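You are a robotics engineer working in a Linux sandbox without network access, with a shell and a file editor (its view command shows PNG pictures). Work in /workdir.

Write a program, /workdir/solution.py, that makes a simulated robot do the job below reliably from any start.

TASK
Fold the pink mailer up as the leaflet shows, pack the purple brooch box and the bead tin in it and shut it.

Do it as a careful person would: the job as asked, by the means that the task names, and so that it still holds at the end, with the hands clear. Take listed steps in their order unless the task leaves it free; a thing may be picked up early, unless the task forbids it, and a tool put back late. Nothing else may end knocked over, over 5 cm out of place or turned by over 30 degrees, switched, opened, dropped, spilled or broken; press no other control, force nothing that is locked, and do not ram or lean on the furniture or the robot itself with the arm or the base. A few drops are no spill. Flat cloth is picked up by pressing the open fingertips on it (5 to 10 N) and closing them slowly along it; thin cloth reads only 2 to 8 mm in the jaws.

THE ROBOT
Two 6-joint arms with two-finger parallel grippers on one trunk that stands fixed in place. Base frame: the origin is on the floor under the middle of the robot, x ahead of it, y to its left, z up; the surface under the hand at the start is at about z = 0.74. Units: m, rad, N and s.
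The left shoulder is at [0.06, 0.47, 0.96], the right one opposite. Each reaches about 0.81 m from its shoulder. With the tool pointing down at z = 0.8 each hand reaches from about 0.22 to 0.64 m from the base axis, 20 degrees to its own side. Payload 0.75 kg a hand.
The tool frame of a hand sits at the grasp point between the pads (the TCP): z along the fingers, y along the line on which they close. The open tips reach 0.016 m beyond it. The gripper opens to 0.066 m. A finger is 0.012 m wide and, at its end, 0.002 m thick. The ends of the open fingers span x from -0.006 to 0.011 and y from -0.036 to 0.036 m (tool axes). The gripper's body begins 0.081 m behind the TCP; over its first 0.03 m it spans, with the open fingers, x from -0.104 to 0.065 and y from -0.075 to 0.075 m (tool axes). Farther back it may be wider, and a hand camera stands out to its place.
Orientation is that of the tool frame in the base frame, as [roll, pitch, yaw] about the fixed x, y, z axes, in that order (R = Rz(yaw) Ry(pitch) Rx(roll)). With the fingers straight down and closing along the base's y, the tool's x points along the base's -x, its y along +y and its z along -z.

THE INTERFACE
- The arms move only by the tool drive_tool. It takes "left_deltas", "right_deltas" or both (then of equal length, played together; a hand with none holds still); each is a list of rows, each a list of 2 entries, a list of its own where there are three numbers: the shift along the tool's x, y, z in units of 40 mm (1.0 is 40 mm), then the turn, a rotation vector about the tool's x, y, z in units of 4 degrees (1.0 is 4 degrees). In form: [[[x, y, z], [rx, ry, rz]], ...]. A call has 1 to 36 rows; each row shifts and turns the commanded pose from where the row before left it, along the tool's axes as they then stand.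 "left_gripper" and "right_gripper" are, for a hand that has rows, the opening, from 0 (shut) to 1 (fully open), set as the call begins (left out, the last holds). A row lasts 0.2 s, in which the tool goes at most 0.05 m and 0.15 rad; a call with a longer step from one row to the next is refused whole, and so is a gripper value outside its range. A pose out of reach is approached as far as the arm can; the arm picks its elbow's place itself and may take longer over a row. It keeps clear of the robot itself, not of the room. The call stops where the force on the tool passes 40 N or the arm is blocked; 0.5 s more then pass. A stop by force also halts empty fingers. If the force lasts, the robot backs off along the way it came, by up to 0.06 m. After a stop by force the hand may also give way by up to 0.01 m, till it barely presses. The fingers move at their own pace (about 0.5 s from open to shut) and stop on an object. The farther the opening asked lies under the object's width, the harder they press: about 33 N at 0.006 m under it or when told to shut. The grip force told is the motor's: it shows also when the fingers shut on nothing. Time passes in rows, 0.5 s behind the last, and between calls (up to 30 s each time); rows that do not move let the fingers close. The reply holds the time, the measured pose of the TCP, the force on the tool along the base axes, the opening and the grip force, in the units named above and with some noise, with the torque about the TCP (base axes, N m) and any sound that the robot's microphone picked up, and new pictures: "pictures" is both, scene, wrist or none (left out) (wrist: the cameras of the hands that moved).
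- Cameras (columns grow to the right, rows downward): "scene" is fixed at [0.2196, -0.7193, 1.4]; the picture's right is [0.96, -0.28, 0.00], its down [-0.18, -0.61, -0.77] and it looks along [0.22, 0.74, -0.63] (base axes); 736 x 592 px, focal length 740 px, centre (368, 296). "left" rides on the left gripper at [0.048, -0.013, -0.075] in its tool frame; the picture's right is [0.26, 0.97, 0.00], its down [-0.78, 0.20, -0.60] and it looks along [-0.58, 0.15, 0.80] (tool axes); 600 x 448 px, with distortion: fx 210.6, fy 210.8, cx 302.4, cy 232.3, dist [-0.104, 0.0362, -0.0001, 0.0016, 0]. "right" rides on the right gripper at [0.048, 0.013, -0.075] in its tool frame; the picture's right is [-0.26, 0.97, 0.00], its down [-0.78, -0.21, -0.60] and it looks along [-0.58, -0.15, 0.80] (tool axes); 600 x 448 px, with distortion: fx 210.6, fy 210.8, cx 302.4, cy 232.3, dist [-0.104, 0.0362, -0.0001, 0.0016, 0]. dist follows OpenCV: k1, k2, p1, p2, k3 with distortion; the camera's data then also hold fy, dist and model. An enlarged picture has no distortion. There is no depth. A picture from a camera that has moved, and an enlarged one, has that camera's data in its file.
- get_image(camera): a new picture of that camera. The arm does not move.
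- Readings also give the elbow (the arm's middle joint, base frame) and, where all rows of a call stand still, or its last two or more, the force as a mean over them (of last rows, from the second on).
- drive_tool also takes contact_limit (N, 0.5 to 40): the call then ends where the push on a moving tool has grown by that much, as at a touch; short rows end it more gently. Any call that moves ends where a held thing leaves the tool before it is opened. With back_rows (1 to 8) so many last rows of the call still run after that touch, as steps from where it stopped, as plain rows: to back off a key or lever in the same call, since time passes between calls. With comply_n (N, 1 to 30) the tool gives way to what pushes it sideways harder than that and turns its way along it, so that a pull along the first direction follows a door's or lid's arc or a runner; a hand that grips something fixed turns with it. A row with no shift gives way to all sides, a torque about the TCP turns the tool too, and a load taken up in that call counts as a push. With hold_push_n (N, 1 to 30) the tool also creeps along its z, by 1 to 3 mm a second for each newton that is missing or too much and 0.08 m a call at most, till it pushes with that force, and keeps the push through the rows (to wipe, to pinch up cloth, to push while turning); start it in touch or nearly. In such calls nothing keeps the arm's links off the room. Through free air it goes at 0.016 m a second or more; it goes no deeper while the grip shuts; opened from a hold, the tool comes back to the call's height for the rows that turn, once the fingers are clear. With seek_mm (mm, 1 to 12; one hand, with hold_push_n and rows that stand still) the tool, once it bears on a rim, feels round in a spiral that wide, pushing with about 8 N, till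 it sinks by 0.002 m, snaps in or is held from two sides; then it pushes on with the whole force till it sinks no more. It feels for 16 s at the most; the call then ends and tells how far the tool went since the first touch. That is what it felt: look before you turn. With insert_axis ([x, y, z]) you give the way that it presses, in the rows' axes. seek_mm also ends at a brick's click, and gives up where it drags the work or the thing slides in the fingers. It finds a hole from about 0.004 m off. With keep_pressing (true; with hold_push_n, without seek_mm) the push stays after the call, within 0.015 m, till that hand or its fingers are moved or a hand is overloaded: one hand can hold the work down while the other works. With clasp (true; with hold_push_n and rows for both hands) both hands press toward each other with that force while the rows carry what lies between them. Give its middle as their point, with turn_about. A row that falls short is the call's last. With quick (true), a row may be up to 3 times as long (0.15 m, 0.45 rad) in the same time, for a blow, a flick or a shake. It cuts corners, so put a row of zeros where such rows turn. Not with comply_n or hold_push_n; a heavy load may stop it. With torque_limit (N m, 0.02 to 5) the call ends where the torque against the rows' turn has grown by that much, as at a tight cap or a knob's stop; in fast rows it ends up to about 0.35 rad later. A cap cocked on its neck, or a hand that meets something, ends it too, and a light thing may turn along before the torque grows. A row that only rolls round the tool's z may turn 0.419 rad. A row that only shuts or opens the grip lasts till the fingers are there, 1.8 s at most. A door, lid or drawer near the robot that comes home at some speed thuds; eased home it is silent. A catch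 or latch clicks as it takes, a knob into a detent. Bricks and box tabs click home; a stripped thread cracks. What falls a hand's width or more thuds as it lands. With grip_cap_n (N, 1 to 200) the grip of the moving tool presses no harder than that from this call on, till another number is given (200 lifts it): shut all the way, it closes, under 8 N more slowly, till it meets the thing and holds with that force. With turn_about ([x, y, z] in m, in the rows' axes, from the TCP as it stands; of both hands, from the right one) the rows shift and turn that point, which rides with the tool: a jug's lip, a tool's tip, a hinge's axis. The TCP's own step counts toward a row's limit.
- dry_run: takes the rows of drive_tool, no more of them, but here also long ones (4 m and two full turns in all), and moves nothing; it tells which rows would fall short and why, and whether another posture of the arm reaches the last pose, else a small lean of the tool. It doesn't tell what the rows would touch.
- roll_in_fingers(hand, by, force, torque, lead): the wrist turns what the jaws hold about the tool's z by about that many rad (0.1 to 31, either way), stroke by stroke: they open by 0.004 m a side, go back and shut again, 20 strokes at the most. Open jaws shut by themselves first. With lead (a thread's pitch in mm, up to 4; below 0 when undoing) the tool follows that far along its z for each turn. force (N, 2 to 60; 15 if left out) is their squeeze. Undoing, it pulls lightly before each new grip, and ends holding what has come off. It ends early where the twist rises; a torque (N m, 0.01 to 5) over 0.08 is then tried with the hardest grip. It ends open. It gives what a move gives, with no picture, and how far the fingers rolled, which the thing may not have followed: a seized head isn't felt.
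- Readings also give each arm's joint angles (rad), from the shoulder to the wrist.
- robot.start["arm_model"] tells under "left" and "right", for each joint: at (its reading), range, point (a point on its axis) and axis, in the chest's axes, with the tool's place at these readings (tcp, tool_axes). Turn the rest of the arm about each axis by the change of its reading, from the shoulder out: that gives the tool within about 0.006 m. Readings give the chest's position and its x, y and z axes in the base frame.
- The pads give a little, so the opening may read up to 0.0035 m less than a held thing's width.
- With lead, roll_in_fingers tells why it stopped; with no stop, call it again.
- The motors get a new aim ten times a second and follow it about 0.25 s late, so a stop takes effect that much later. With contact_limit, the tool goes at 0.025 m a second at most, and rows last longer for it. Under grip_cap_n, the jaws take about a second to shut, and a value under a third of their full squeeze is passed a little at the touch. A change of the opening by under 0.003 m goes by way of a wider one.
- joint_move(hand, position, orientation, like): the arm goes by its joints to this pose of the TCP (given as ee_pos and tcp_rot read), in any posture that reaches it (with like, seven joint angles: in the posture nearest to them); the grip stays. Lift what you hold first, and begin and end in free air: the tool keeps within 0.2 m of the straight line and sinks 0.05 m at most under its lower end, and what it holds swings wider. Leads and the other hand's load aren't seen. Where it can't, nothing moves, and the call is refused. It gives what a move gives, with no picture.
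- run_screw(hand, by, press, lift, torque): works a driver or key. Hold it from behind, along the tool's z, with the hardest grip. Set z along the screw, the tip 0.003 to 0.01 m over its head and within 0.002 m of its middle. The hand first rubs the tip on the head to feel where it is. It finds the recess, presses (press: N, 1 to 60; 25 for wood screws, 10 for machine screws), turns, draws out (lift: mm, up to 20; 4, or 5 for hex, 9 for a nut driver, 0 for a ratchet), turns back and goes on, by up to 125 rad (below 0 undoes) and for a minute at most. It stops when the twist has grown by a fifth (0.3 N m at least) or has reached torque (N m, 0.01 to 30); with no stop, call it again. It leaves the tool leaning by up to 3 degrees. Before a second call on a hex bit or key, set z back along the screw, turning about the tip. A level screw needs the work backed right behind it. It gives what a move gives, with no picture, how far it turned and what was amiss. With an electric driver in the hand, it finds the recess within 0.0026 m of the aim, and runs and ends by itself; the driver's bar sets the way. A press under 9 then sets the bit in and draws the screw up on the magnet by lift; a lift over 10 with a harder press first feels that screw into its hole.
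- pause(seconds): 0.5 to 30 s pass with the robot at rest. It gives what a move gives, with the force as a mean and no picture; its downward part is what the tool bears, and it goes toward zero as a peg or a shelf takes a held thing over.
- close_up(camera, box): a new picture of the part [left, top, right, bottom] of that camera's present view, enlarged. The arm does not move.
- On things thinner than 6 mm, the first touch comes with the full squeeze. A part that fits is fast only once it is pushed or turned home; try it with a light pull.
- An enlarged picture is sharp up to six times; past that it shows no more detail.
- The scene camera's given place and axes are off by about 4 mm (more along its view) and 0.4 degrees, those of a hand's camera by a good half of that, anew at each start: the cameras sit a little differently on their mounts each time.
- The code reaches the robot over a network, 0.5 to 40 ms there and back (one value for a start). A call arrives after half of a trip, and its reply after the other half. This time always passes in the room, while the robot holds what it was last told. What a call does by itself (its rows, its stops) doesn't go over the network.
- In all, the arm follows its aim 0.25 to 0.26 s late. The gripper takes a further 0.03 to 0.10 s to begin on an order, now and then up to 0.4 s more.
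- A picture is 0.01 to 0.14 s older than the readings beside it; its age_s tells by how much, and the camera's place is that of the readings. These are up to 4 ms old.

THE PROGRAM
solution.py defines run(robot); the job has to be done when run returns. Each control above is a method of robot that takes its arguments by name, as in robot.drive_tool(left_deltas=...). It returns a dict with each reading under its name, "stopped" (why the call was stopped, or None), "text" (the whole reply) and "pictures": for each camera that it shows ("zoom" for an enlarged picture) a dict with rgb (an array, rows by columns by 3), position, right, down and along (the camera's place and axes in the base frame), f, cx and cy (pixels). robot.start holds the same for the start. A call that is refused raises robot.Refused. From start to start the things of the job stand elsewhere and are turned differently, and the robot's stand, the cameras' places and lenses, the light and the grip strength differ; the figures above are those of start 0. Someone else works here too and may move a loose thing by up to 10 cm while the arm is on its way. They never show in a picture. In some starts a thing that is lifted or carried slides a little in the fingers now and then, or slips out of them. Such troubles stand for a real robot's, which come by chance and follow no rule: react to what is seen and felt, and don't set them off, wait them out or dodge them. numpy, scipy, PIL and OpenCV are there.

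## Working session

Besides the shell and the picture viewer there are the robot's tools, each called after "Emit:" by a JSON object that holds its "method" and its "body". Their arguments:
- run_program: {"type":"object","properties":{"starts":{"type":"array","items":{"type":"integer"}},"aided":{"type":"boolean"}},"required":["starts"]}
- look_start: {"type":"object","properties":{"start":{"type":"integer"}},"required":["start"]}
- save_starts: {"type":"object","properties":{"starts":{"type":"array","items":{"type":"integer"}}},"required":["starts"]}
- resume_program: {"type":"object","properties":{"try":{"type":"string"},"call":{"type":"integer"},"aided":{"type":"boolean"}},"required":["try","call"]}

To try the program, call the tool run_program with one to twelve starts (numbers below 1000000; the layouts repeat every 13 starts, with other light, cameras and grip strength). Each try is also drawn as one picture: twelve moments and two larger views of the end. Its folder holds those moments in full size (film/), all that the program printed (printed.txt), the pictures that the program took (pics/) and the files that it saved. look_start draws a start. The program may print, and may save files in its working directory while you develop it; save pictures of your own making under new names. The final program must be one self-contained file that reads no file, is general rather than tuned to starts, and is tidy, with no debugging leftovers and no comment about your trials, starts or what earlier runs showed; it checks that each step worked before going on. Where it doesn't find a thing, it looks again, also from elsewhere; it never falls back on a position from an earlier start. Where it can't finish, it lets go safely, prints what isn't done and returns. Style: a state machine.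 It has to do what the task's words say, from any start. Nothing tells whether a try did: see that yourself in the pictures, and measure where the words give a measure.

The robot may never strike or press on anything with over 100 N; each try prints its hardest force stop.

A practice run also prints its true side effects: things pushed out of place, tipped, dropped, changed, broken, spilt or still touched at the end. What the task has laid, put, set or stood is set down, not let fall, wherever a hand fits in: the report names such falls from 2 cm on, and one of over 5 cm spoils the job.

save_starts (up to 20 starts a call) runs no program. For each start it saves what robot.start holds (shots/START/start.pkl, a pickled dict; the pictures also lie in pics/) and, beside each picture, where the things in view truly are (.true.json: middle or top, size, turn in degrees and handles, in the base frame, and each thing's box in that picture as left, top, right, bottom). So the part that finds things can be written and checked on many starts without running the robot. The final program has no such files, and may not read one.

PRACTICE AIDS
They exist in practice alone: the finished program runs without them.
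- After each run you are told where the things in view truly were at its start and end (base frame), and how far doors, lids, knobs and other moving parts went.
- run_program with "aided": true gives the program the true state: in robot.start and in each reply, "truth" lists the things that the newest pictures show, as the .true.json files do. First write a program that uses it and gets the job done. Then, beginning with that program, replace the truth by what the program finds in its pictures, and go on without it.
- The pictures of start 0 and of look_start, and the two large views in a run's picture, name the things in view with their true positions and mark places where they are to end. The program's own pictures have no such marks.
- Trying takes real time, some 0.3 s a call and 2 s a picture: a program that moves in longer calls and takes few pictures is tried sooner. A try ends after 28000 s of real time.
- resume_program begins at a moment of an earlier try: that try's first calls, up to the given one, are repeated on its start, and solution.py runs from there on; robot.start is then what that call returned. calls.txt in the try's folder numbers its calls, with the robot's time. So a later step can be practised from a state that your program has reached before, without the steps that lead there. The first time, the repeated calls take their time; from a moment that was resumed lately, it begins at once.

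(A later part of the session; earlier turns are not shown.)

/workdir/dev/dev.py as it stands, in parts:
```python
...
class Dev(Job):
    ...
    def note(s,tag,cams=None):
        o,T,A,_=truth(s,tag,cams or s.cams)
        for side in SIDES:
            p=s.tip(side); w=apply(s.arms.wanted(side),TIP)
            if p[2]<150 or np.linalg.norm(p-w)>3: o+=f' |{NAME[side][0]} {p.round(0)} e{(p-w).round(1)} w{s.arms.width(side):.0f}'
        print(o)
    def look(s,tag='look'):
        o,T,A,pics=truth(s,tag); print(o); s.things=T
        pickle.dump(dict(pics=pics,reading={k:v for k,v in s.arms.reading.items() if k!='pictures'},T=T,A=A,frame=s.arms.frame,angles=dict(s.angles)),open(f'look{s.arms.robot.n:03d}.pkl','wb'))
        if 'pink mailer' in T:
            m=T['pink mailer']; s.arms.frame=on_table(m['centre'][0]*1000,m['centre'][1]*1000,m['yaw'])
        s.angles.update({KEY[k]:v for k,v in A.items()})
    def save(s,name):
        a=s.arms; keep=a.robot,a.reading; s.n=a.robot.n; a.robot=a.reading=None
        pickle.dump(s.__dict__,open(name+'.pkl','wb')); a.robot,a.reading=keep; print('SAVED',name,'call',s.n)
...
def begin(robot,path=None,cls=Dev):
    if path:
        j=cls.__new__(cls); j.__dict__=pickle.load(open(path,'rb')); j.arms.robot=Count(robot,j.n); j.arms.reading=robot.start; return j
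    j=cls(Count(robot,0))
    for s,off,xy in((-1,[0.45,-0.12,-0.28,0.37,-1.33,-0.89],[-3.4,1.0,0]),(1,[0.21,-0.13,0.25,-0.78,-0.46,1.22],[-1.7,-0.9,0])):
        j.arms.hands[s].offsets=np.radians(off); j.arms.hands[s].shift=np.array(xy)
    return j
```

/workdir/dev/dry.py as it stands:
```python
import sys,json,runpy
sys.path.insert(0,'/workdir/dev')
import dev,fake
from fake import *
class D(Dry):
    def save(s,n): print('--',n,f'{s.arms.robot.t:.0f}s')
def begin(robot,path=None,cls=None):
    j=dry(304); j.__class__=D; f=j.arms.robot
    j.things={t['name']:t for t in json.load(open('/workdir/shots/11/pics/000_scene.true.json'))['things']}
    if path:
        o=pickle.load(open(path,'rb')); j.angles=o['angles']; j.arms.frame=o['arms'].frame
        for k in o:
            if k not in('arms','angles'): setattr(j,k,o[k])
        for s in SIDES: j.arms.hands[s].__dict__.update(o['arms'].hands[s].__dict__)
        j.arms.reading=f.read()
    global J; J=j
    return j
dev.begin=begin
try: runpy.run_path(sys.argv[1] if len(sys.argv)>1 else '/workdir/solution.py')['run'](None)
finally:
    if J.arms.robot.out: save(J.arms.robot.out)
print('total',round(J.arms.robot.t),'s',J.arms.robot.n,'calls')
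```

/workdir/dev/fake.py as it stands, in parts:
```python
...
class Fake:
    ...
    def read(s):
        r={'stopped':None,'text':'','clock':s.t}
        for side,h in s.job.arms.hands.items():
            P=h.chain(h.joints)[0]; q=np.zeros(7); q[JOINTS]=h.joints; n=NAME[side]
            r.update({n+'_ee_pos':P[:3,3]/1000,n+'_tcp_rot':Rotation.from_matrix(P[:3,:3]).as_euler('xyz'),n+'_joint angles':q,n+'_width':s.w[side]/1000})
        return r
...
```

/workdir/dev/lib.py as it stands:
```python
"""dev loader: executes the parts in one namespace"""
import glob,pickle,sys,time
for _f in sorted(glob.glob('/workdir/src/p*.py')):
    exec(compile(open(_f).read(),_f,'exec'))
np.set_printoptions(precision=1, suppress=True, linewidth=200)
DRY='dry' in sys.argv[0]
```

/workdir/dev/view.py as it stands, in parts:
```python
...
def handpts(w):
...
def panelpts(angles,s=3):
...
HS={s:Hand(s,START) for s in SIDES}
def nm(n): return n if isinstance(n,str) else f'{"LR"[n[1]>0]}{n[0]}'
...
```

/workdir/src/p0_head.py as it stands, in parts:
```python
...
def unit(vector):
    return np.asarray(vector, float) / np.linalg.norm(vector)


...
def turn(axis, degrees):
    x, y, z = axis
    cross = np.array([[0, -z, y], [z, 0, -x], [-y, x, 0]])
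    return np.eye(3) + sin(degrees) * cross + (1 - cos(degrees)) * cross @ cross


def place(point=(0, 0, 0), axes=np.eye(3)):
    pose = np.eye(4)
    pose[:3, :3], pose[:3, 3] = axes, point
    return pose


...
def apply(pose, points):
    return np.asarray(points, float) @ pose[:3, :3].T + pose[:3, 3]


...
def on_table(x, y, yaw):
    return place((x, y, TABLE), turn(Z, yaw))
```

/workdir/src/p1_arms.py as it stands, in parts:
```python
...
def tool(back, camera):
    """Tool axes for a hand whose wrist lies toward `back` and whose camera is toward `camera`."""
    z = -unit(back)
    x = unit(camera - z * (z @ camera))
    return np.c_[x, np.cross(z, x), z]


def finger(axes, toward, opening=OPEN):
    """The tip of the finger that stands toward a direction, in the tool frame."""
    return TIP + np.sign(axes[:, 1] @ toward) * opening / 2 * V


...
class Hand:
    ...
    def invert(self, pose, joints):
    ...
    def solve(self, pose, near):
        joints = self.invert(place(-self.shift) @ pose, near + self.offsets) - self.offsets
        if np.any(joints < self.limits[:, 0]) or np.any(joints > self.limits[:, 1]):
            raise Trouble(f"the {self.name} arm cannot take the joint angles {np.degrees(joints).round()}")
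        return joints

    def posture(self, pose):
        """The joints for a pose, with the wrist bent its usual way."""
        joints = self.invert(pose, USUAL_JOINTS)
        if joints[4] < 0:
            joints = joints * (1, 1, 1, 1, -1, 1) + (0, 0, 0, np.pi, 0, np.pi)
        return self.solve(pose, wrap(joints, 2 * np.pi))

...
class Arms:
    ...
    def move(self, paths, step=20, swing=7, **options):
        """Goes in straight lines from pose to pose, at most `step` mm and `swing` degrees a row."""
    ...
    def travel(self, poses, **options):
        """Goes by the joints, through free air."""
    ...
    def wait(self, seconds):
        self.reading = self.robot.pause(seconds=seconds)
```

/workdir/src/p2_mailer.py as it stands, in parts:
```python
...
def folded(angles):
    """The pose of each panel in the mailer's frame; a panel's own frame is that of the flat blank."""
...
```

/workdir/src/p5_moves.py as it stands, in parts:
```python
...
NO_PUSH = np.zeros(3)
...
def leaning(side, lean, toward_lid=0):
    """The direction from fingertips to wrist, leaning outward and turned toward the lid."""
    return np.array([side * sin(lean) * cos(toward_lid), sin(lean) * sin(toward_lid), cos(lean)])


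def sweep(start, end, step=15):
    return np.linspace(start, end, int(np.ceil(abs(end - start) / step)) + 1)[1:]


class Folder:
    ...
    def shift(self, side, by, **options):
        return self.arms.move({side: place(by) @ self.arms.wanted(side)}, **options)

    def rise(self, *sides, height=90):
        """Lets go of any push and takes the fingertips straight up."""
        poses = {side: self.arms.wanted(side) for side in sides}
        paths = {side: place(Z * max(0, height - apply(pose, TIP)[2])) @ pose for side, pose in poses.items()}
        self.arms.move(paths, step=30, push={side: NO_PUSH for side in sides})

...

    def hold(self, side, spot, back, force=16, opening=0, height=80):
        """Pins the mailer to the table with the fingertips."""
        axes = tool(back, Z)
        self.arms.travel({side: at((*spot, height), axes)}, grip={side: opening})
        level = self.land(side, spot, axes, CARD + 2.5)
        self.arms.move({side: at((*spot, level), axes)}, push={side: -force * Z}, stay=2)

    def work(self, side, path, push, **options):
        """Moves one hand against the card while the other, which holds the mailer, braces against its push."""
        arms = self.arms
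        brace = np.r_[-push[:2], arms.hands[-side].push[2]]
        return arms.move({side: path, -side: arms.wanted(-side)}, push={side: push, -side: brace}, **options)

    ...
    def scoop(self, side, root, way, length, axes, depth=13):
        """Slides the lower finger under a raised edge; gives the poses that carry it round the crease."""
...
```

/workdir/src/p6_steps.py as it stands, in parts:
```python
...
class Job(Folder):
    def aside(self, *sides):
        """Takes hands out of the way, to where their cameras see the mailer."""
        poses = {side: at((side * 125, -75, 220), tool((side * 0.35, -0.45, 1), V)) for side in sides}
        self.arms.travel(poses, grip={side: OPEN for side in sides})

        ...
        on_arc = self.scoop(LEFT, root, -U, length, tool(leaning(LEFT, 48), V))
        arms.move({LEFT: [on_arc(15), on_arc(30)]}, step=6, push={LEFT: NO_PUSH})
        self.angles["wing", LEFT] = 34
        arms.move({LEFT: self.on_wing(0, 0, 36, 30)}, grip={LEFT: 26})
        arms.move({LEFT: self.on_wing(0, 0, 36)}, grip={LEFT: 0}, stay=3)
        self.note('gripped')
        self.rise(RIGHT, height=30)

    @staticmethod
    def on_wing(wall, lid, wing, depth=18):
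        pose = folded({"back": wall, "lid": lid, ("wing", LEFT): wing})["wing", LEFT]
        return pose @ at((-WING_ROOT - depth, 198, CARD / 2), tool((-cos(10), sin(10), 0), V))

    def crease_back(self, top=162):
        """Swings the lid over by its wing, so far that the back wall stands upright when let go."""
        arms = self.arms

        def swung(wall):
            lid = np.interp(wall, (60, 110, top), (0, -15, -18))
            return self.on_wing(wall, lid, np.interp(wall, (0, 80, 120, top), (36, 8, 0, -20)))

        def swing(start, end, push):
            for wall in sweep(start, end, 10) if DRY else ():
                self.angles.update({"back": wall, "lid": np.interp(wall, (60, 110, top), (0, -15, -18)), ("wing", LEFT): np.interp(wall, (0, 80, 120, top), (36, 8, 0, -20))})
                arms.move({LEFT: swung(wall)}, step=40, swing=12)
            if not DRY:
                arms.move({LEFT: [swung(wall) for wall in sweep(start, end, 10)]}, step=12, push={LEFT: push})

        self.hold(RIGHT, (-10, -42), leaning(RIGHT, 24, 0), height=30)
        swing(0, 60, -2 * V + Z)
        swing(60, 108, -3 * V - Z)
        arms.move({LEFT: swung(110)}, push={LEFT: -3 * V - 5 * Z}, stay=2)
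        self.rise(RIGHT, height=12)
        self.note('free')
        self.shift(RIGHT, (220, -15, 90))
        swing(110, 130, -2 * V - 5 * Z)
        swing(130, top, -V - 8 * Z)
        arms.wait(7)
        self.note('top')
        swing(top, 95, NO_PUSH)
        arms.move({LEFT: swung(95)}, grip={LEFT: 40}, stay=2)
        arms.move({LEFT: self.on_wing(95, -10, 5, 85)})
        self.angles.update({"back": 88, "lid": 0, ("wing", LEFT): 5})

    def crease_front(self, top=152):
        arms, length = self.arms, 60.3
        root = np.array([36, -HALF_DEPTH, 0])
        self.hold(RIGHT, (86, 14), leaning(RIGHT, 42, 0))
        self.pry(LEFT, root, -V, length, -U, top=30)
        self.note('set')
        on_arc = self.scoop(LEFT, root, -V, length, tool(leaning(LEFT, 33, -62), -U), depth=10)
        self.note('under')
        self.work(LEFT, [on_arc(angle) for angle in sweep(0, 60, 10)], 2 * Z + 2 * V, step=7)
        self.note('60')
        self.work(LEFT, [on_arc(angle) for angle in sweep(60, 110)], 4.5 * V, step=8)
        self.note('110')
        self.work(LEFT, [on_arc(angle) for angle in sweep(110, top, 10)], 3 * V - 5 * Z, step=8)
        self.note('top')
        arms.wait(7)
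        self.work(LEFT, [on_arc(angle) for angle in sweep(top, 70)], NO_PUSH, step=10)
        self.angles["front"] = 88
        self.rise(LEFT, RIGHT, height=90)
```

Emit:
{"method": "resume_program", "body": {"try": "031_start11", "call": 86, "aided": true}}

```text
start 11: the program ran to its end; ended at 206 s after 41 calls; force stops 0; side effects: none; picture: runs/033_start11/film.png
truly, at the start (base frame, m): pink mailer middle [0.304, 0.0, 0.741], turned -88.0 degrees; purple brooch box middle [0.402, 0.331, 0.749], turned -103.0 degrees; pink mailer inside top [0.308, 0.001, 0.743], turned -88.0 degrees; bead tin middle [0.474, -0.226, 0.748], turned 56.0 degrees; pink mailer right outer wall middle [0.31, -0.128, 0.741], turned to 0.0 degrees (shut 90.0, open 0.0); pink mailer right wall top middle [0.311, -0.162, 0.741], turned to 0.0 degrees (shut 90.0, open 0.0); pink mailer right back ear middle [0.4, -0.118, 0.741], turned to 0.0 degrees (shut 90.0, open 0.0); pink mailer right inner wall middle [0.313, -0.196, 0.741], turned to 0.0 degrees (shut 90.0, open 0.0); pink mailer right front ear middle [0.219, -0.126, 0.741], turned to -0.0 degrees (shut 90.0, open 0.0); pink mailer left back ear middle [0.39, 0.126, 0.741], turned to 0.0 degrees (shut 90.0, open 0.0); pink mailer left inner wall middle [0.296, 0.196, 0.741], turned to 0.0 degrees (shut 90.0, open 0.0); pink mailer left wall top middle [0.297, 0.163, 0.741], turned to 0.0 degrees (shut 90.0, open 0.0); pink mailer back wall middle [0.397, 0.004, 0.741], turned to -0.0 degrees (shut 90.0, open 0.0); pink mailer left outer wall middle [0.299, 0.129, 0.741], turned to 0.0 degrees (shut 90.0, open 0.0); pink mailer right lid wing middle [0.493, -0.101, 0.741], turned to 0.0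 degrees (shut 90.0, open 0.0); pink mailer front wall middle [0.213, -0.004, 0.741], turned to 0.0 degrees (shut 90.0, open 0.0)
truly, at the end (base frame, m): pink mailer middle [0.427, -0.001, 0.741], turned -92.0 degrees; purple brooch box middle [0.402, 0.331, 0.749], turned -103.0 degrees; pink mailer inside top [0.431, -0.001, 0.743], turned -92.0 degrees; bead tin middle [0.397, -0.424, 0.748], turned 0.0 degrees; pink mailer right front ear middle [0.349, -0.118, 0.771], turned to -24.7 degrees (shut 90.0, open 0.0); pink mailer left front ear middle [0.358, 0.121, 0.771], turned to -24.7 degrees (shut 90.0, open 0.0); pink mailer right lid wing middle [0.514, -0.114, 0.86], turned to -1.4 degrees (shut 90.0, open 0.0); pink mailer left lid wing middle [0.52, 0.105, 0.86], turned to 2.8 degrees (shut 90.0, open 0.0); pink mailer tuck flap middle [0.537, -0.005, 0.943], turned to -1.2 degrees (shut 90.0, open 0.0); pink mailer front wall middle [0.365, 0.001, 0.772], turned to 89.3 degrees (shut 90.0, open 0.0); pink mailer right outer wall middle [0.422, -0.13, 0.742], turned to 0.6 degrees (shut 90.0, open 0.0); pink mailer lid middle [0.517, -0.004, 0.859], turned to 1.8 degrees (shut 90.0, open 0.0); pink mailer right wall top middle [0.421, -0.164, 0.742], turned to -0.1 degrees (shut 90.0, open 0.0); pink mailer left outer wall middle [0.431, 0.128, 0.742], turned to 0.2 degrees (shut 90.0, open 0.0); pink mailer left wall top middle [0.432, 0.162, 0.742], turned to -0.1 degrees (shut 90.0, open 0.0); pink mailer right inner wall middle [0.42, -0.197, 0.742], turned to 0.1 degrees (shut 90.0, open 0.0)
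truly, parts that move: pink mailer right outer wall turns from 90 (shut) to 0 (open) degrees: 0 at the start, 0 to 0.7 on the way, 0.6 at the end; pink mailer right wall top turns from 90 (shut) to 0 (open) degrees: 0 at the start, -0.1 to 0 on the way, -0.1 at the end; pink mailer right back ear turns from 90 (shut) to 0 (open) degrees: 0 at the start, -12.6 to 0 on the way, -12.5 at the end; pink mailer right inner wall turns from 90 (shut) to 0 (open) degrees: 0 at the start, 0 to 0.1 on the way, 0.1 at the end; pink mailer right front ear turns from 90 (shut) to 0 (open) degrees: -0 at the start, -49.9 to -0 on the way, -24.7 at the end; pink mailer left back ear turns from 90 (shut) to 0 (open) degrees: 0 at the start, -12.5 to 0 on the way, -12.5 at the end; pink mailer left inner wall turns from 90 (shut) to 0 (open) degrees: 0 at the start, 0 to 0.1 on the way, 0.1 at the end; pink mailer left wall top turns from 90 (shut) to 0 (open) degrees: 0 at the start, -0.1 to 0 on the way, -0.1 at the end
[97 166s] touch: M=419,0,-89 bw=75 l=2 rbe=-12 |l [ 38. -91.   4.] e[ 1.5 -1.5  1.4] w66 |r [85. 15.  6.] e[-0.7  1.2 -0.1] w0
[100 168s] pried: M=420,0,-89 bw=75 fw=22 l=2 rbe=-12 |l [ 36. -87.  25.] e[ 0.4 -5.9 -7.5] w66 |r [85. 15.  6.] e[-0.7  0.5 -0.2] w0
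[104 173s] set: M=420,0,-90 bw=75 fw=8 l=2 lbe=-12 rbe=-12 |l [ 37. -91.  41.] e[1.4 2.  0.9] w66 |r [85. 14.  6.] e[-0.8  0.3 -0. ] w0
[110 178s] under: M=422,-1,-90 bw=75 fw=10 l=2 rbe=-12 |l [ 38. -89.  19.] e[ 1.9 -5.4  0.6] w66 |r [86. 15.  6.] e[0.5 1.2 0. ] w0
[113 181s] 60: M=423,-1,-91 tilt1 bw=75 fw=53 l=2 lbe=-12 rbe=-12 |l [ 38. -64.  61.] e[ 2.  -6.2 -1. ] w66 |r [86. 15.  7.] e[0.5 1.4 0.7] w0
[116 183s] 110: M=424,0,-92 bw=75 fw=109 l=2 llw=3 rbe=-12 |l [ 38. -17.  67.] e[ 1.7 -1.7  1. ] w66 |r [86. 14.  6.] e[0.3 0.2 0.1] w0
[119 185s] top: M=426,-1,-92 bw=75 fw=145 l=2 lbe=-12 lfe=-20 llw=3 rbe=-12 rfe=-20 |l [38.  8. 48.] e[ 2.2 -3.6  5.7] w66 |r [87. 15.  6.] e[ 1.4  1.2 -0.4] w0
[127 206s] look: M=427,-1,-92 fw=89 l=2 lfe=-25 llw=3 rfe=-25
SAVED c call 127
```

```bash
cd /workdir; python3 - <<'E'
s=open('src/p6_steps.py').read()
s+='''
    def fold_ear(self, side, end, top=142):
        """Pushes an ear of the front (end -1) or back wall round its upright crease."""
        arms, name = self.arms, ("front ear" if end < 0 else "back ear", side)
        wall = self.angles["front" if end < 0 else "back"]
        height = 24
        hinge = np.array([side * EAR_ROOT, end * (HALF_DEPTH + height / np.tan(np.radians(wall))), height])

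        def behind(angle, radius=42, off=6):
            way = side * cos(angle) * U - end * sin(angle) * V
            back = leaning(side, 33, 0) if end < 0 else leaning(side, *[np.interp(angle, (0, 90), span) for span in ((38, 48), (5, -14))])
            return at(hinge + radius * way + off * (side * sin(angle) * U + end * cos(angle) * V), tool(back, Z))

        first = self.angles[name]
        start = behind(first, off=28)
        arms.travel({side: place(70 * Z + 20 * side * U) @ start}, grip={side: 0})
        arms.move({side: start})
        self.note('behind')
        arms.move({side: [behind(angle) for angle in sweep(first, top)]}, step=10)
        self.note('top')
        arms.wait(4)
        arms.move({side: [behind(angle) for angle in sweep(top, 55, 30)]}, step=14)
        self.angles[name] = 80
        self.shift(side, (side * 30, 0, 70))

    def fold_ears(self, side):
        self.hold(-side, (-side * 10, -18), leaning(-side, 28))
        for end in (1, -1):
            self.fold_ear(side, end)
        self.rise(-side)
'''
s=s.replace("(86, 14), leaning(RIGHT, 42, 0))","(86, 14), leaning(RIGHT, 42, 0), entry=(0, -25, 70))").replace("""        self.angles["front"] = 88
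        self.rise(LEFT, RIGHT, height=90)""","""        self.angles["front"] = 88
        self.rise(LEFT, height=90)
        self.let_go(RIGHT, (0, -25, 70))""").replace("leaning(RIGHT, 24, 0), height=30)","leaning(RIGHT, 24, 0), entry=(0, 0, 25))")
open('src/p6_steps.py','w').write(s)
s=open('src/p5_moves.py').read()
s=s.replace("opening=0, height=80):","opening=0, entry=(0, 0, 80)):").replace("at((*spot, height), axes)}, grip","at(np.r_[spot, 0] + entry, axes)}, grip")
s=s.replace("    def work(self","""    def let_go(self, side, by=(0, 0, 80)):
        self.shift(side, 8 * Z, push={side: NO_PUSH})
        self.shift(side, by)

    def work(self""")
open('src/p5_moves.py','w').write(s)
E
cat > solution.py <<'E'
import sys
sys.path.insert(0,'/workdir/dev')
from dev import *
def run(robot):
    j=begin(robot,'/workdir/runs/033_start11/c.pkl'); j.cams=('scene',)
    for s in SIDES:
        j.fold_ears(s); j.aside(*SIDES); j.look(); j.save('ab'[s>0])
E
python3 dev/dry.py | cut -c1-150 
```

```text
20s fold_ears:121>fold_ear:108 Lfinger/Lwing=-1
23s fold_ears:121>fold_ear:109 Lcam/Lwing=2
28s fold_ears:121>fold_ear:111 Lfinger/Lback ear=-1 Lcam/Lwing=1 Lrail/Lwing=4
38s fold_ears:121>fold_ear:109 Lfinger/Lfront ear=3
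43s fold_ears:121>fold_ear:111 Lfinger/Lfront ear=-1
-- a 61s
81s fold_ears:121>fold_ear:108 Rfinger/Rwing=-0
83s fold_ears:121>fold_ear:109 Rcam/Rwing=-0
88s fold_ears:121>fold_ear:111 Rfinger/Rback ear=-1 Rcam/Rwing=2 Rrail/Rwing=4
98s fold_ears:121>fold_ear:109 Rfinger/Rfront ear=3
104s fold_ears:121>fold_ear:111 Rfinger/Rfront ear=-1
-- b 121s
total 121 s 42 calls
```

```bash
cd /workdir; cat >> dev/view.py <<'E'

def clearance(side,poses,angles,skip=(),x0=420,w=0,hp=None):
    """smallest gap of a hand to the panels along poses, and the joint margins"""
    PP=panelpts(angles); T={n:cKDTree(p) for n,p in PP.items() if n not in skip}; M=on_table(x0,0,-90); h=HS[side]; H=hp or handpts(w)
    best=(30,''); q=None; pitch=180; lim=180; jump=0
    for P in poses:
        try: qn=h.posture(M@P) if q is None else h.solve(M@P,q)
        except Trouble: return (-99,'reach'),0,0,0
        if q is not None: jump=max(jump,np.degrees(abs(qn-q)).max())
        q=qn; pitch=min(pitch,abs(np.degrees(q[4]))); lim=min(lim,np.degrees(min((q-h.limits[:,0]).min(),(h.limits[:,1]-q).min())))
        for k,p in H.items():
            p=apply(P,p)
            if k!='finger': best=min(best,(p[:,2].min(),k+'/table'))
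            w_=apply(M,p); best=min(best,(np.hypot(np.maximum(w_[:,0]-178,0),np.maximum(w_[:,2]-833,0)).min(),k+'/platform'))
            for n,t in T.items(): best=min(best,(t.query(p,distance_upper_bound=32)[0].min()-1.4,k+'/'+nm(n)))
    return (round(best[0]),best[1]),round(pitch),round(lim),round(jump)
E
cat > dev/c6.py <<'E'
from view import *
import itertools
R=[]
for lean,az,roll in itertools.product((35,42,50),(-45,-30,-15,0),(0,45,90,-45,-90)):
    side=1; back=leaning(side,lean,az); axes=turn(back,-roll)@tool(back,Z); res=[]
    for wall in (75,90):
        hinge=np.array([95,61.5+24/np.tan(np.radians(wall)),24])
        P=[at(hinge+42*(cos(a)*U-sin(a)*V)+off*(sin(a)*U+cos(a)*V),axes) for a,off in((-15,26),(0,6),(45,6),(90,6),(115,6),(145,6))]
        res.append(clearance(1,P,{'back':wall,'front':88,('front ear',1):-25},skip=[('back ear',1)]))
    R.append((min(res),lean,az,roll,axes[:,0].round(1)))
for r in sorted(R,key=lambda r:-r[0][0][0])[:14]: print(r)
E
python3 dev/c6.py
```

```text
(((7, 'finger/Rwing'), 30, 24, 8), 50, -15, -90, array([-0.3, -1. , -0. ]))
(((6, 'cam/Rfront ear'), 21, 28, 10), 50, -30, -90, array([-0.5, -0.9,  0. ]))
(((5, 'brk/Rinner'), 30, 24, 9), 50, -15, 0, array([-0.6,  0.2,  0.8]))
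(((3, 'cam/Rwing'), 21, 28, 10), 50, -30, 0, array([-0.6,  0.3,  0.8]))
(((3, 'rail/Rwing'), 21, 28, 10), 50, -30, 90, array([0.5, 0.9, 0. ]))
(((1, 'cam/Rwing'), 30, 25, 8), 50, -15, 90, array([ 0.3,  1. , -0. ]))
(((0, 'finger/Rwing'), 14, 8, 11), 35, -30, 45, array([-0.1,  0.9,  0.4]))
(((0, 'cam/Rwing'), 13, 29, 13), 42, -30, 0, array([-0.6,  0.4,  0.7]))
(((0, 'cam/Rwing'), 12, 7, 13), 42, -30, 90, array([0.5, 0.9, 0. ]))
(((0, 'rail/Rwing'), 13, 28, 13), 42, -30, -90, array([-0.5, -0.9,  0. ]))
(((0, 'rail/Rwing'), 25, 26, 9), 42, -15, 0, array([-0.7,  0.2,  0.7]))
(((0, 'cam/Rwing'), 25, 26, 9), 42, -15, 45, array([-0.3,  0.8,  0.5]))
(((0, 'brk/Rwing'), 26, 25, 9), 42, -15, -90, array([-0.3, -1. ,  0. ]))
(((0, 'brk/Rfront ear'), 21, 27, 10), 50, -30, 45, array([-0. ,  0.8,  0.5]))
```

```bash
cd /workdir; python3 - <<'E'
s=open('src/p6_steps.py').read()
a=s.index("        def behind(angle"); b=s.index("        self.note('behind')")
s=s[:a]+'''        axes = tool(leaning(side, 52, -17) if end > 0 else leaning(side, 42, 5), -V)

        def behind(angle, radius=43, off=5):
            way = side * cos(angle) * U - end * sin(angle) * V
            return at(hinge + radius * way + off * (side * sin(angle) * U + end * cos(angle) * V), axes)

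        first = self.angles[name]
        start = behind(first, off=26)
        arms.travel({side: place(65 * Z + 55 * side * U) @ start}, grip={side: 0})
        arms.move({side: start})
'''+s[b:]
s=s.replace("self.shift(side, (side * 30, 0, 70))","self.shift(side, (side * 70, 0, 65))")
open('src/p6_steps.py','w').write(s)
E
python3 dev/dry.py | cut -c1-150 
```

```text
20s fold_ears:122>fold_ear:110 Lfinger/Lback ear=-1
25s fold_ears:122>fold_ear:112 Lfinger/Lback ear=-1
35s fold_ears:122>fold_ear:110 Lfinger/Lfront ear=-1
41s fold_ears:122>fold_ear:112 Lfinger/Lfront ear=-1 Lbrk/Lwing=-1
47s fold_ears:122>fold_ear:115 Lbrk/Lwing=-1
-- a 58s
78s fold_ears:122>fold_ear:110 Rfinger/Rback ear=-0
84s fold_ears:122>fold_ear:112 Rfinger/Rback ear=-1
94s fold_ears:122>fold_ear:110 Rfinger/Rfront ear=-1
99s fold_ears:122>fold_ear:112 Rfinger/Rfront ear=-1 Rbrk/Rwing=-1
105s fold_ears:122>fold_ear:115 Rbrk/Rwing=0
-- b 117s
total 117 s 40 calls
```

Emit:
{"method": "resume_program", "body": {"try": "033_start11", "call": 127, "aided": true}}

```text
start 11: the program ran to its end; ended at 326 s after 54 calls; force stops 0; side effects: none; picture: runs/034_start11/film.png
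truly, at the start (base frame, m): pink mailer middle [0.304, 0.0, 0.741], turned -88.0 degrees; purple brooch box middle [0.402, 0.331, 0.749], turned -103.0 degrees; pink mailer inside top [0.308, 0.001, 0.743], turned -88.0 degrees; bead tin middle [0.474, -0.226, 0.748], turned 56.0 degrees; pink mailer right outer wall middle [0.31, -0.128, 0.741], turned to 0.0 degrees (shut 90.0, open 0.0); pink mailer right wall top middle [0.311, -0.162, 0.741], turned to 0.0 degrees (shut 90.0, open 0.0); pink mailer right back ear middle [0.4, -0.118, 0.741], turned to 0.0 degrees (shut 90.0, open 0.0); pink mailer right inner wall middle [0.313, -0.196, 0.741], turned to 0.0 degrees (shut 90.0, open 0.0); pink mailer right front ear middle [0.219, -0.126, 0.741], turned to -0.0 degrees (shut 90.0, open 0.0); pink mailer left back ear middle [0.39, 0.126, 0.741], turned to 0.0 degrees (shut 90.0, open 0.0); pink mailer left inner wall middle [0.296, 0.196, 0.741], turned to 0.0 degrees (shut 90.0, open 0.0); pink mailer left wall top middle [0.297, 0.163, 0.741], turned to 0.0 degrees (shut 90.0, open 0.0); pink mailer back wall middle [0.397, 0.004, 0.741], turned to -0.0 degrees (shut 90.0, open 0.0); pink mailer left outer wall middle [0.299, 0.129, 0.741], turned to 0.0 degrees (shut 90.0, open 0.0); pink mailer right lid wing middle [0.493, -0.101, 0.741], turned to 0.0 degrees (shut 90.0, open 0.0); pink mailer front wall middle [0.213, -0.004, 0.741], turned to 0.0 degrees (shut 90.0, open 0.0)
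truly, at the end (base frame, m): pink mailer middle [0.423, -0.005, 0.741], turned -96.0 degrees; purple brooch box middle [0.402, 0.331, 0.749], turned -103.0 degrees; pink mailer inside top [0.427, -0.006, 0.743], turned -96.0 degrees; bead tin middle [0.397, -0.424, 0.748], turned 0.0 degrees; pink mailer left lid wing middle [0.521, 0.095, 0.861], turned to 2.7 degrees (shut 90.0, open 0.0); pink mailer right lid wing middle [0.5, -0.123, 0.861], turned to 1.4 degrees (shut 90.0, open 0.0); pink mailer right front ear middle [0.374, -0.106, 0.773], turned to 68.5 degrees (shut 90.0, open 0.0); pink mailer left front ear middle [0.395, 0.096, 0.773], turned to 83.6 degrees (shut 90.0, open 0.0); pink mailer tuck flap middle [0.53, -0.016, 0.944], turned to -1.1 degrees (shut 90.0, open 0.0); pink mailer left back ear middle [0.474, 0.088, 0.776], turned to 82.8 degrees (shut 90.0, open 0.0); pink mailer right back ear middle [0.455, -0.107, 0.776], turned to 82.8 degrees (shut 90.0, open 0.0); pink mailer lid middle [0.511, -0.014, 0.859], turned to 1.7 degrees (shut 90.0, open 0.0); pink mailer front wall middle [0.359, 0.001, 0.772], turned to 84.0 degrees (shut 90.0, open 0.0); pink mailer right outer wall middle [0.41, -0.134, 0.742], turned to 0.0 degrees (shut 90.0, open 0.0); pink mailer left outer wall middle [0.436, 0.123, 0.742], turned to 0.0 degrees (shut 90.0, open 0.0); pink mailer right wall top middle [0.407, -0.167, 0.742], turned to -0.1 degrees (shut 90.0, open 0.0)
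truly, parts that move: pink mailer right outer wall turns from 90 (shut) to 0 (open) degrees: 0 at the start, 0 to 0.7 on the way, 0 at the end; pink mailer right wall top turns from 90 (shut) to 0 (open) degrees: 0 at the start, -0.1 to 0 on the way, -0.1 at the end; pink mailer right back ear turns from 90 (shut) to 0 (open) degrees: 0 at the start, -12.6 to 144.2 on the way, 82.8 at the end; pink mailer right inner wall turns from 90 (shut) to 0 (open) degrees: 0 at the start, 0 to 0.1 on the way, 0.1 at the end; pink mailer right front ear turns from 90 (shut) to 0 (open) degrees: -0 at the start, -49.9 to 119.3 on the way, 68.5 at the end; pink mailer left back ear turns from 90 (shut) to 0 (open) degrees: 0 at the start, -12.5 to 144.4 on the way, 82.8 at the end; pink mailer left inner wall turns from 90 (shut) to 0 (open) degrees: 0 at the start, 0 to 0.1 on the way, 0.1 at the end; pink mailer left wall top turns from 90 (shut) to 0 (open) degrees: 0 at the start, -0.1 to 0.4 on the way, 0.4 at the end
[135 226s] behind: M=427,-1,-92 bw=75 fw=89 l=2 lbe=-8 llw=3 rbe=-12 rfe=-25 |l [-130.  100.   23.] e[ 1.4 -0.3 -1.3] w0 |r [ 11. -18.   5.] e[ 0.7  0.2 -0.2] w0
[137 231s] top: M=426,-1,-92 bw=83 fw=89 l=2 lbe=144 lfe=-25 llw=3 rbe=-12 rfe=-25 |l [-66.  36.  24.] e[-1.9  0.8 -0. ] w0 |r [ 11. -18.   5.] e[ 0.8  0.1 -0.2] w0
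[143 242s] behind: M=426,-1,-92 bw=79 fw=89 l=2 lbe=83 lfe=-25 rbe=-12 rfe=-25 |l [-122. -106.   27.] e[ 0.9 -2.2  3.3] w0 |r [ 11. -18.   5.] e[ 0.9  0.1 -0.2] w0
[145 248s] top: M=431,-6,-96 bw=79 fw=80 l=2 lbe=83 lfe=145 rbe=-12 rfe=-25 |l [-66. -29.  24.] e[-2.2  2.4 -0.4] w0 |r [ 15. -13.   6.] e[ 4.6  4.8 -0.1] w0
[154 266s] look: M=426,-10,-96 bw=79 fw=80 l=2 lbe=83 lfe=84 llw=3 rfe=-25
SAVED a call 154
[162 286s] behind: M=426,-10,-96 bw=79 fw=80 l=2 lbe=83 lfe=84 rbe=-9 |l [-10. -18.   6.] e[ 0.2 -0.3 -0. ] w0 |r [130. 100.  26.] e[-0.8 -1.   1.7] w0
[164 291s] top: M=426,-10,-96 bw=83 fw=80 l=2 lbe=83 lfe=84 rbe=143 rfe=-25 |l [-10. -18.   6.] e[ 0.2 -0.3 -0. ] w0 |r [66. 35. 23.] e[ 1.9 -0.9 -0.7] w0
[170 302s] behind: M=426,-10,-96 bw=79 fw=80 l=2 lbe=83 lfe=84 rbe=83 rfe=-25 |l [-10. -18.   6.] e[ 0.2 -0.3 -0. ] w0 |r [ 123. -110.   25.] e[-0.4 -2.9  0.6] w0
[172 308s] top: M=426,-10,-96 bw=76 fw=85 l=2 lbe=83 lfe=84 rbe=83 rfe=119 |l [-10. -18.   6.] e[ 0.  -0.3 -0.1] w0 |r [ 78. -15.  25.] e[13.4 20.4  1.4] w0
[181 326s] look: M=423,-5,-96 bw=76 fw=84 l=2 lbe=83 lfe=84 llw=3 rbe=83 rfe=68
SAVED b call 181
```

```bash
cd /workdir; python3 - <<'E'
s=open('src/p6_steps.py').read()
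s=s.replace("axes = tool(leaning(side, 52, -17) if end > 0 else leaning(side, 42, 5), -V)","axes = tool(leaning(side, 52, -17), -V) if end > 0 else tool(leaning(side, 35), Z)")
s+='''
    @staticmethod
    def on_flap(side, outer, roll, panel, reach, v=-10):
        """A point on the outside of a side flap, `reach` from its pair of top creases."""
        pose = folded({("outer", side): outer, ("top", side): roll / 2, ("inner", side): roll / 2})[panel, side]
        return apply(pose, (side * (INNER_ROOT + reach if panel == "inner" else TOP_ROOT - reach), v, 0))

    def raise_flap(self, side):
        """Brings a side flap up and over with one finger, so that it stays standing."""
        arms, way = self.arms, side * U
        root, length = np.array([side * HALF_WIDTH, -4, 0]), INNER_TIP - HALF_WIDTH
        self.pry(side, root, way, length, -V, force=6, top=24)
        self.note('set')
        axes = tool(leaning(side, 48), V)
        tip = finger(axes, way)
        self.scoop(side, root, way, length, axes)
        self.note('under')
        shapes = (8, 6), (16, 13), (30, 25), (45, 42), (58, 60), (68, 78), (76, 95)
        path = [at(self.on_flap(side, *shape, "inner", 46), axes, tip) for shape in shapes]
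        self.work(side, path, -way, step=10)
        self.note('over')
        arms.wait(4)
        self.work(side, [place(12 * Z) @ path[-1], place(125 * way + 35 * Z) @ path[-1]], NO_PUSH)
        self.note('rest')

    def roll_flap(self, side):
        """Pinches the flap over the ears till its tabs are home."""
        arms, way = self.arms, side * U
        axes = tool(leaning(side, 56), V)
        tip = finger(axes, Z)
        arms.move({side: at((side * 200, -10, 76), axes, tip)})
        shapes = (45, 42), (62, 50), (78, 58), (88, 62)
        self.work(side, [at(self.on_flap(side, *shape, "inner", 42), axes, tip) for shape in shapes], -2 * way, step=10)
        self.note('up')
        for roll, reach in (70, 42), (82, 42), (95, 40), (108, 37), (120, 34), (134, 31), (148, 29), (162, 27), (180, 26):
            outer, inner = self.on_flap(side, 90, roll, "outer", 24), self.on_flap(side, 90, roll, "inner", reach)
            pose = at((outer + inner) / 2, tool(side * np.cross(V, inner - outer), V))
            self.work(side, pose, -2.5 * way, step=8, grip={side: min(OPEN, np.linalg.norm(inner - outer))})
            if roll in(95,120,148,180): self.note(f'roll {roll}')
        self.work(side, pose, -Z, grip={side: 4}, stay=3)
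        self.note('shut')
        self.work(side, pose, NO_PUSH, grip={side: 26}, stay=1)
        self.rise(side, height=100)

    def fold_side(self, side):
        self.hold(-side, (-side * 35, -15), leaning(-side, 30))
        self.raise_flap(side)
        self.save('r')
        self.roll_flap(side)
        self.rise(-side)
'''
open('src/p6_steps.py','w').write(s)
E
cat > solution.py <<'E'
import sys
sys.path.insert(0,'/workdir/dev')
from dev import *
def run(robot):
    j=begin(robot,'/workdir/runs/034_start11/b.pkl'); j.cams=('scene','right')
    j.fold_side(RIGHT); j.aside(*SIDES); j.look(); j.save('a')
E
python3 dev/dry.py | cut -c1-150 
```

```text
10s fold_side:169>hold:45 Lfinger/Lback ear=5 Lfinger/Lfront ear=-1
11s fold_side:169>hold:45 Lfinger/Lback ear=2 Lfinger/Lfront ear=-1
12s fold_side:169>hold:46 Lfinger/Lback ear=2 Lfinger/Lfront ear=-1
22s fold_side:170>raise_flap:135 Lfinger/Lback ear=2 Lfinger/Lfront ear=-1
23s fold_side:170>raise_flap:135 Lfinger/Lback ear=2 Lfinger/Lfront ear=-1
28s fold_side:170>raise_flap:135 Lfinger/Lback ear=2 Lfinger/Lfront ear=-1
43s fold_side:170>raise_flap:143 Lfinger/Lback ear=2 Lfinger/Lfront ear=-1
49s fold_side:170>raise_flap:146 Lfinger/Lback ear=2 Lfinger/Lfront ear=-1
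-- r 49s
54s fold_side:172>roll_flap:156 Lfinger/Lback ear=2 Lfinger/Lfront ear=-1 Rfinger/Rfront ear=-1
55s fold_side:172>roll_flap:161 Lfinger/Lback ear=2 Lfinger/Lfront ear=-1 Rfinger/Rfront ear=-1
56s fold_side:172>roll_flap:161 Lfinger/Lback ear=2 Lfinger/Lfront ear=-1 Rfinger/Rfront ear=-1 R limit=2Traceback (most recent call last):
  File "/workdir/dev/dry.py", line 19, in <module>
    try: runpy.run_path(sys.argv[1] if len(sys.argv)>1 else '/workdir/solution.py')['run'](None)
         ~~~~~~~~~~~~~~~~~~~~~~~~~~~~~~~~~~~~~~~~~~~~~~~~~~~~~~~~~~~~~~~~~~~~~~~~~~~~~~~~~^^^^^^
  File "/workdir/solution.py", line 6, in run
    j.fold_side(RIGHT); j.aside(*SIDES); j.look(); j.save('a')
    ~~~~~~~~~~~^^^^^^^
  File "/workdir/src/p6_steps.py", line 172, in fold_side
    self.roll_flap(side)
    ~~~~~~~~~~~~~~^^^^^^
  File "/workdir/src/p6_steps.py", line 161, in roll_flap
    self.work(side, pose, -2.5 * way, step=8, grip={side: min(OPEN, np.linalg.norm(inner - outer))})
    ~~~~~~~~~^^^^^^^^^^^^^^^^^^^^^^^^^^^^^^^^^^^^^^^^^^^^^^^^^^^^^^^^^^^^^^^^^^^^^^^^^^^^^^^^^^^^^^^
  File "/workdir/src/p5_moves.py", line 56, in work
    return arms.move({side: path, -side: arms.wanted(-side)}, push={side: push, -side: brace}, **options)
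           ~~~~~~~~~^^^^^^^^^^^^^^^^^^^^^^^^^^^^^^^^^^^^^^^^^^^^^^^^^^^^^^^^^^^^^^^^^^^^^^^^^^^^^^^^^^^^^
  File "/workdir/src/p1_arms.py", line 150, in move
    tracks[side].append(self.hands[side].solve(pose, tracks[side][-1]))
                        ~~~~~~~~~~~~~~~~~~~~~~^^^^^^^^^^^^^^^^^^^^^^^^
  File "/workdir/src/p1_arms.py", line 87, in solve
    raise Trouble(f"the {self.name} arm cannot take the joint angles {np.degrees(joints).round()}")
lib.Trouble: the right arm cannot take the joint angles [ 39.  33. 101.  50.  31. 184.]
```

```bash
cd /workdir; python3 - <<'E'
s=open('src/p6_steps.py').read()
s=s.replace("""        axes = tool(leaning(side, 48), V)
        tip = finger(axes, way)
        self.scoop""","""        axes = tool(leaning(side, 48) - 0.2 * V, -V)
        tip = finger(axes, way)
        self.scoop""")
s=s.replace("axes = tool(leaning(side, 56), V)","axes = tool(leaning(side, 56) - 0.2 * V, -V)")
s=s.replace("tool(side * np.cross(V, inner - outer), V))","tool(side * unit(np.cross(V, inner - outer)) - 0.38 * V, -V))")
s=s.replace("(-side * 35, -15), leaning(-side, 30))","(-side * 30, -15), leaning(-side, 20))")
open('src/p6_steps.py','w').write(s)
E
python3 dev/dry.py | cut -c1-150 
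```

```text
-- r 46s
51s fold_side:172>roll_flap:156 Rfinger/Rfront ear=-1
52s fold_side:172>roll_flap:161 Rfinger/Rfront ear=-1
53s fold_side:172>roll_flap:161 R pitch=6 Rfinger/Rfront ear=-1
54s fold_side:172>roll_flap:161 R pitch=2 Rfinger/Rfront ear=-1
55s fold_side:172>roll_flap:161 R pitch=16 Rfinger/Rfront ear=-1
55s fold_side:172>roll_flap:161 Rfinger/Rfront ear=-1
56s fold_side:172>roll_flap:161 Rfinger/Rfront ear=-1
57s fold_side:172>roll_flap:161 Rfinger/Rfront ear=-0
57s fold_side:172>roll_flap:161 Rfinger/Rfront ear=-1
58s fold_side:172>roll_flap:161 Rfinger/Rfront ear=-1 hands=8
60s fold_side:172>roll_flap:163 Rfinger/Rfront ear=1 hands=8
60s fold_side:172>roll_flap:165 Rfinger/Rfront ear=-0 hands=8
62s fold_side:172>roll_flap:166 hands=15
63s fold_side:173>rise:33 hands=4
71s aside:8 hands=6
-- a 72s
total 72 s 36 calls
```

```bash
cd /workdir; cat > dev/c6.py <<'E'
from view import *
h=HS[1]; print(np.degrees(h.limits).round().T)
for myaw in(-90,-97):
  M=on_table(422,0,myaw)
  for tv in (0,0.15,-0.15):
    o=[]
    for lean in (0,10,20,30,40,50,58):
        P=M@at((85,-15,50),tool(leaning(1,lean)+tv*V,V)); q=np.degrees(h.invert(P,np.radians([40,30,100,lean,40,-120-lean]))); o.append(f'{lean}:{q[3]:.0f},{q[4]:.0f},{q[5]:.0f}')
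    print(myaw,tv,' '.join(o))
E
python3 dev/c6.py
```

```text
[[-175. -104.    2. -175. -105. -175.]
 [ 175.   70.  178.  175.  126.  175.]]
-90 0 0:-0,64,-132 10:9,52,-140 20:22,42,-153 30:41,36,-173 40:64,35,-197 50:84,40,-218 58:95,47,-230
-90 0.15 0:6,74,-137 10:15,63,-145 20:26,54,-157 30:41,48,-173 40:57,47,-191 50:73,50,-208 58:83,55,-220
-90 -0.15 0:-8,55,-125 10:0,42,-131 20:15,31,-145 30:42,24,-172 40:78,25,-208 50:102,33,-232 58:112,42,-243
-97 0 0:-0,63,-124 10:8,50,-131 20:20,38,-144 30:42,30,-166 40:72,28,-196 50:96,35,-223 58:109,43,-237
-97 0.15 0:7,71,-129 10:15,59,-138 20:27,49,-150 30:43,42,-168 40:63,40,-190 50:82,43,-211 58:93,49,-225
-97 -0.15 0:-9,56,-116 10:-3,42,-121 20:9,28,-131 30:38,18,-160 40:89,18,-211 50:118,28,-241 58:128,39,-251
```

```bash
cd /workdir; python3 - <<'E'
s=open('src/p6_steps.py').read()
s=s.replace("- 0.38 * V","- 0.2 * V").replace("reach, v=-10):","reach, v=-33):").replace("at((side * 200, -10, 76)","at((side * 200, -33, 76)")
s=s.replace('*shape, "inner", 46), axes, tip)','*shape, "inner", 46, -4), axes, tip)')
s=s.replace("(-side * 30, -15), leaning(-side, 20))","(-side * 35, -14), leaning(-side, 22))")
s=s.replace("        self.roll_flap(side)\n        self.rise(-side)","        self.roll_flap(side)\n        self.let_go(-side, (-side * 25, 0, 80))")
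open('src/p6_steps.py','w').write(s)
E
python3 dev/dry.py | sed 's/.finger\/.\(front\|back\) ear=-\?[0-9]*//g' | cut -c1-150 
```

```text
11s fold_side:169>hold:45 
12s fold_side:169>hold:46 
22s fold_side:170>raise_flap:135 
23s fold_side:170>raise_flap:135 
28s fold_side:170>raise_flap:135 
40s fold_side:170>raise_flap:143 
46s fold_side:170>raise_flap:146 
-- r 46s
51s fold_side:172>roll_flap:156  
52s fold_side:172>roll_flap:161  
53s fold_side:172>roll_flap:161  R pitch=14 
54s fold_side:172>roll_flap:161  R pitch=13 
55s fold_side:172>roll_flap:161  
55s fold_side:172>roll_flap:161  
56s fold_side:172>roll_flap:161  
57s fold_side:172>roll_flap:161  
57s fold_side:172>roll_flap:161  
58s fold_side:172>roll_flap:161   hands=17
60s fold_side:172>roll_flap:163   hands=17
60s fold_side:172>roll_flap:165  Rfinger/front=7  hands=17
62s fold_side:172>roll_flap:166 
-- a 73s
total 73 s 37 calls
```

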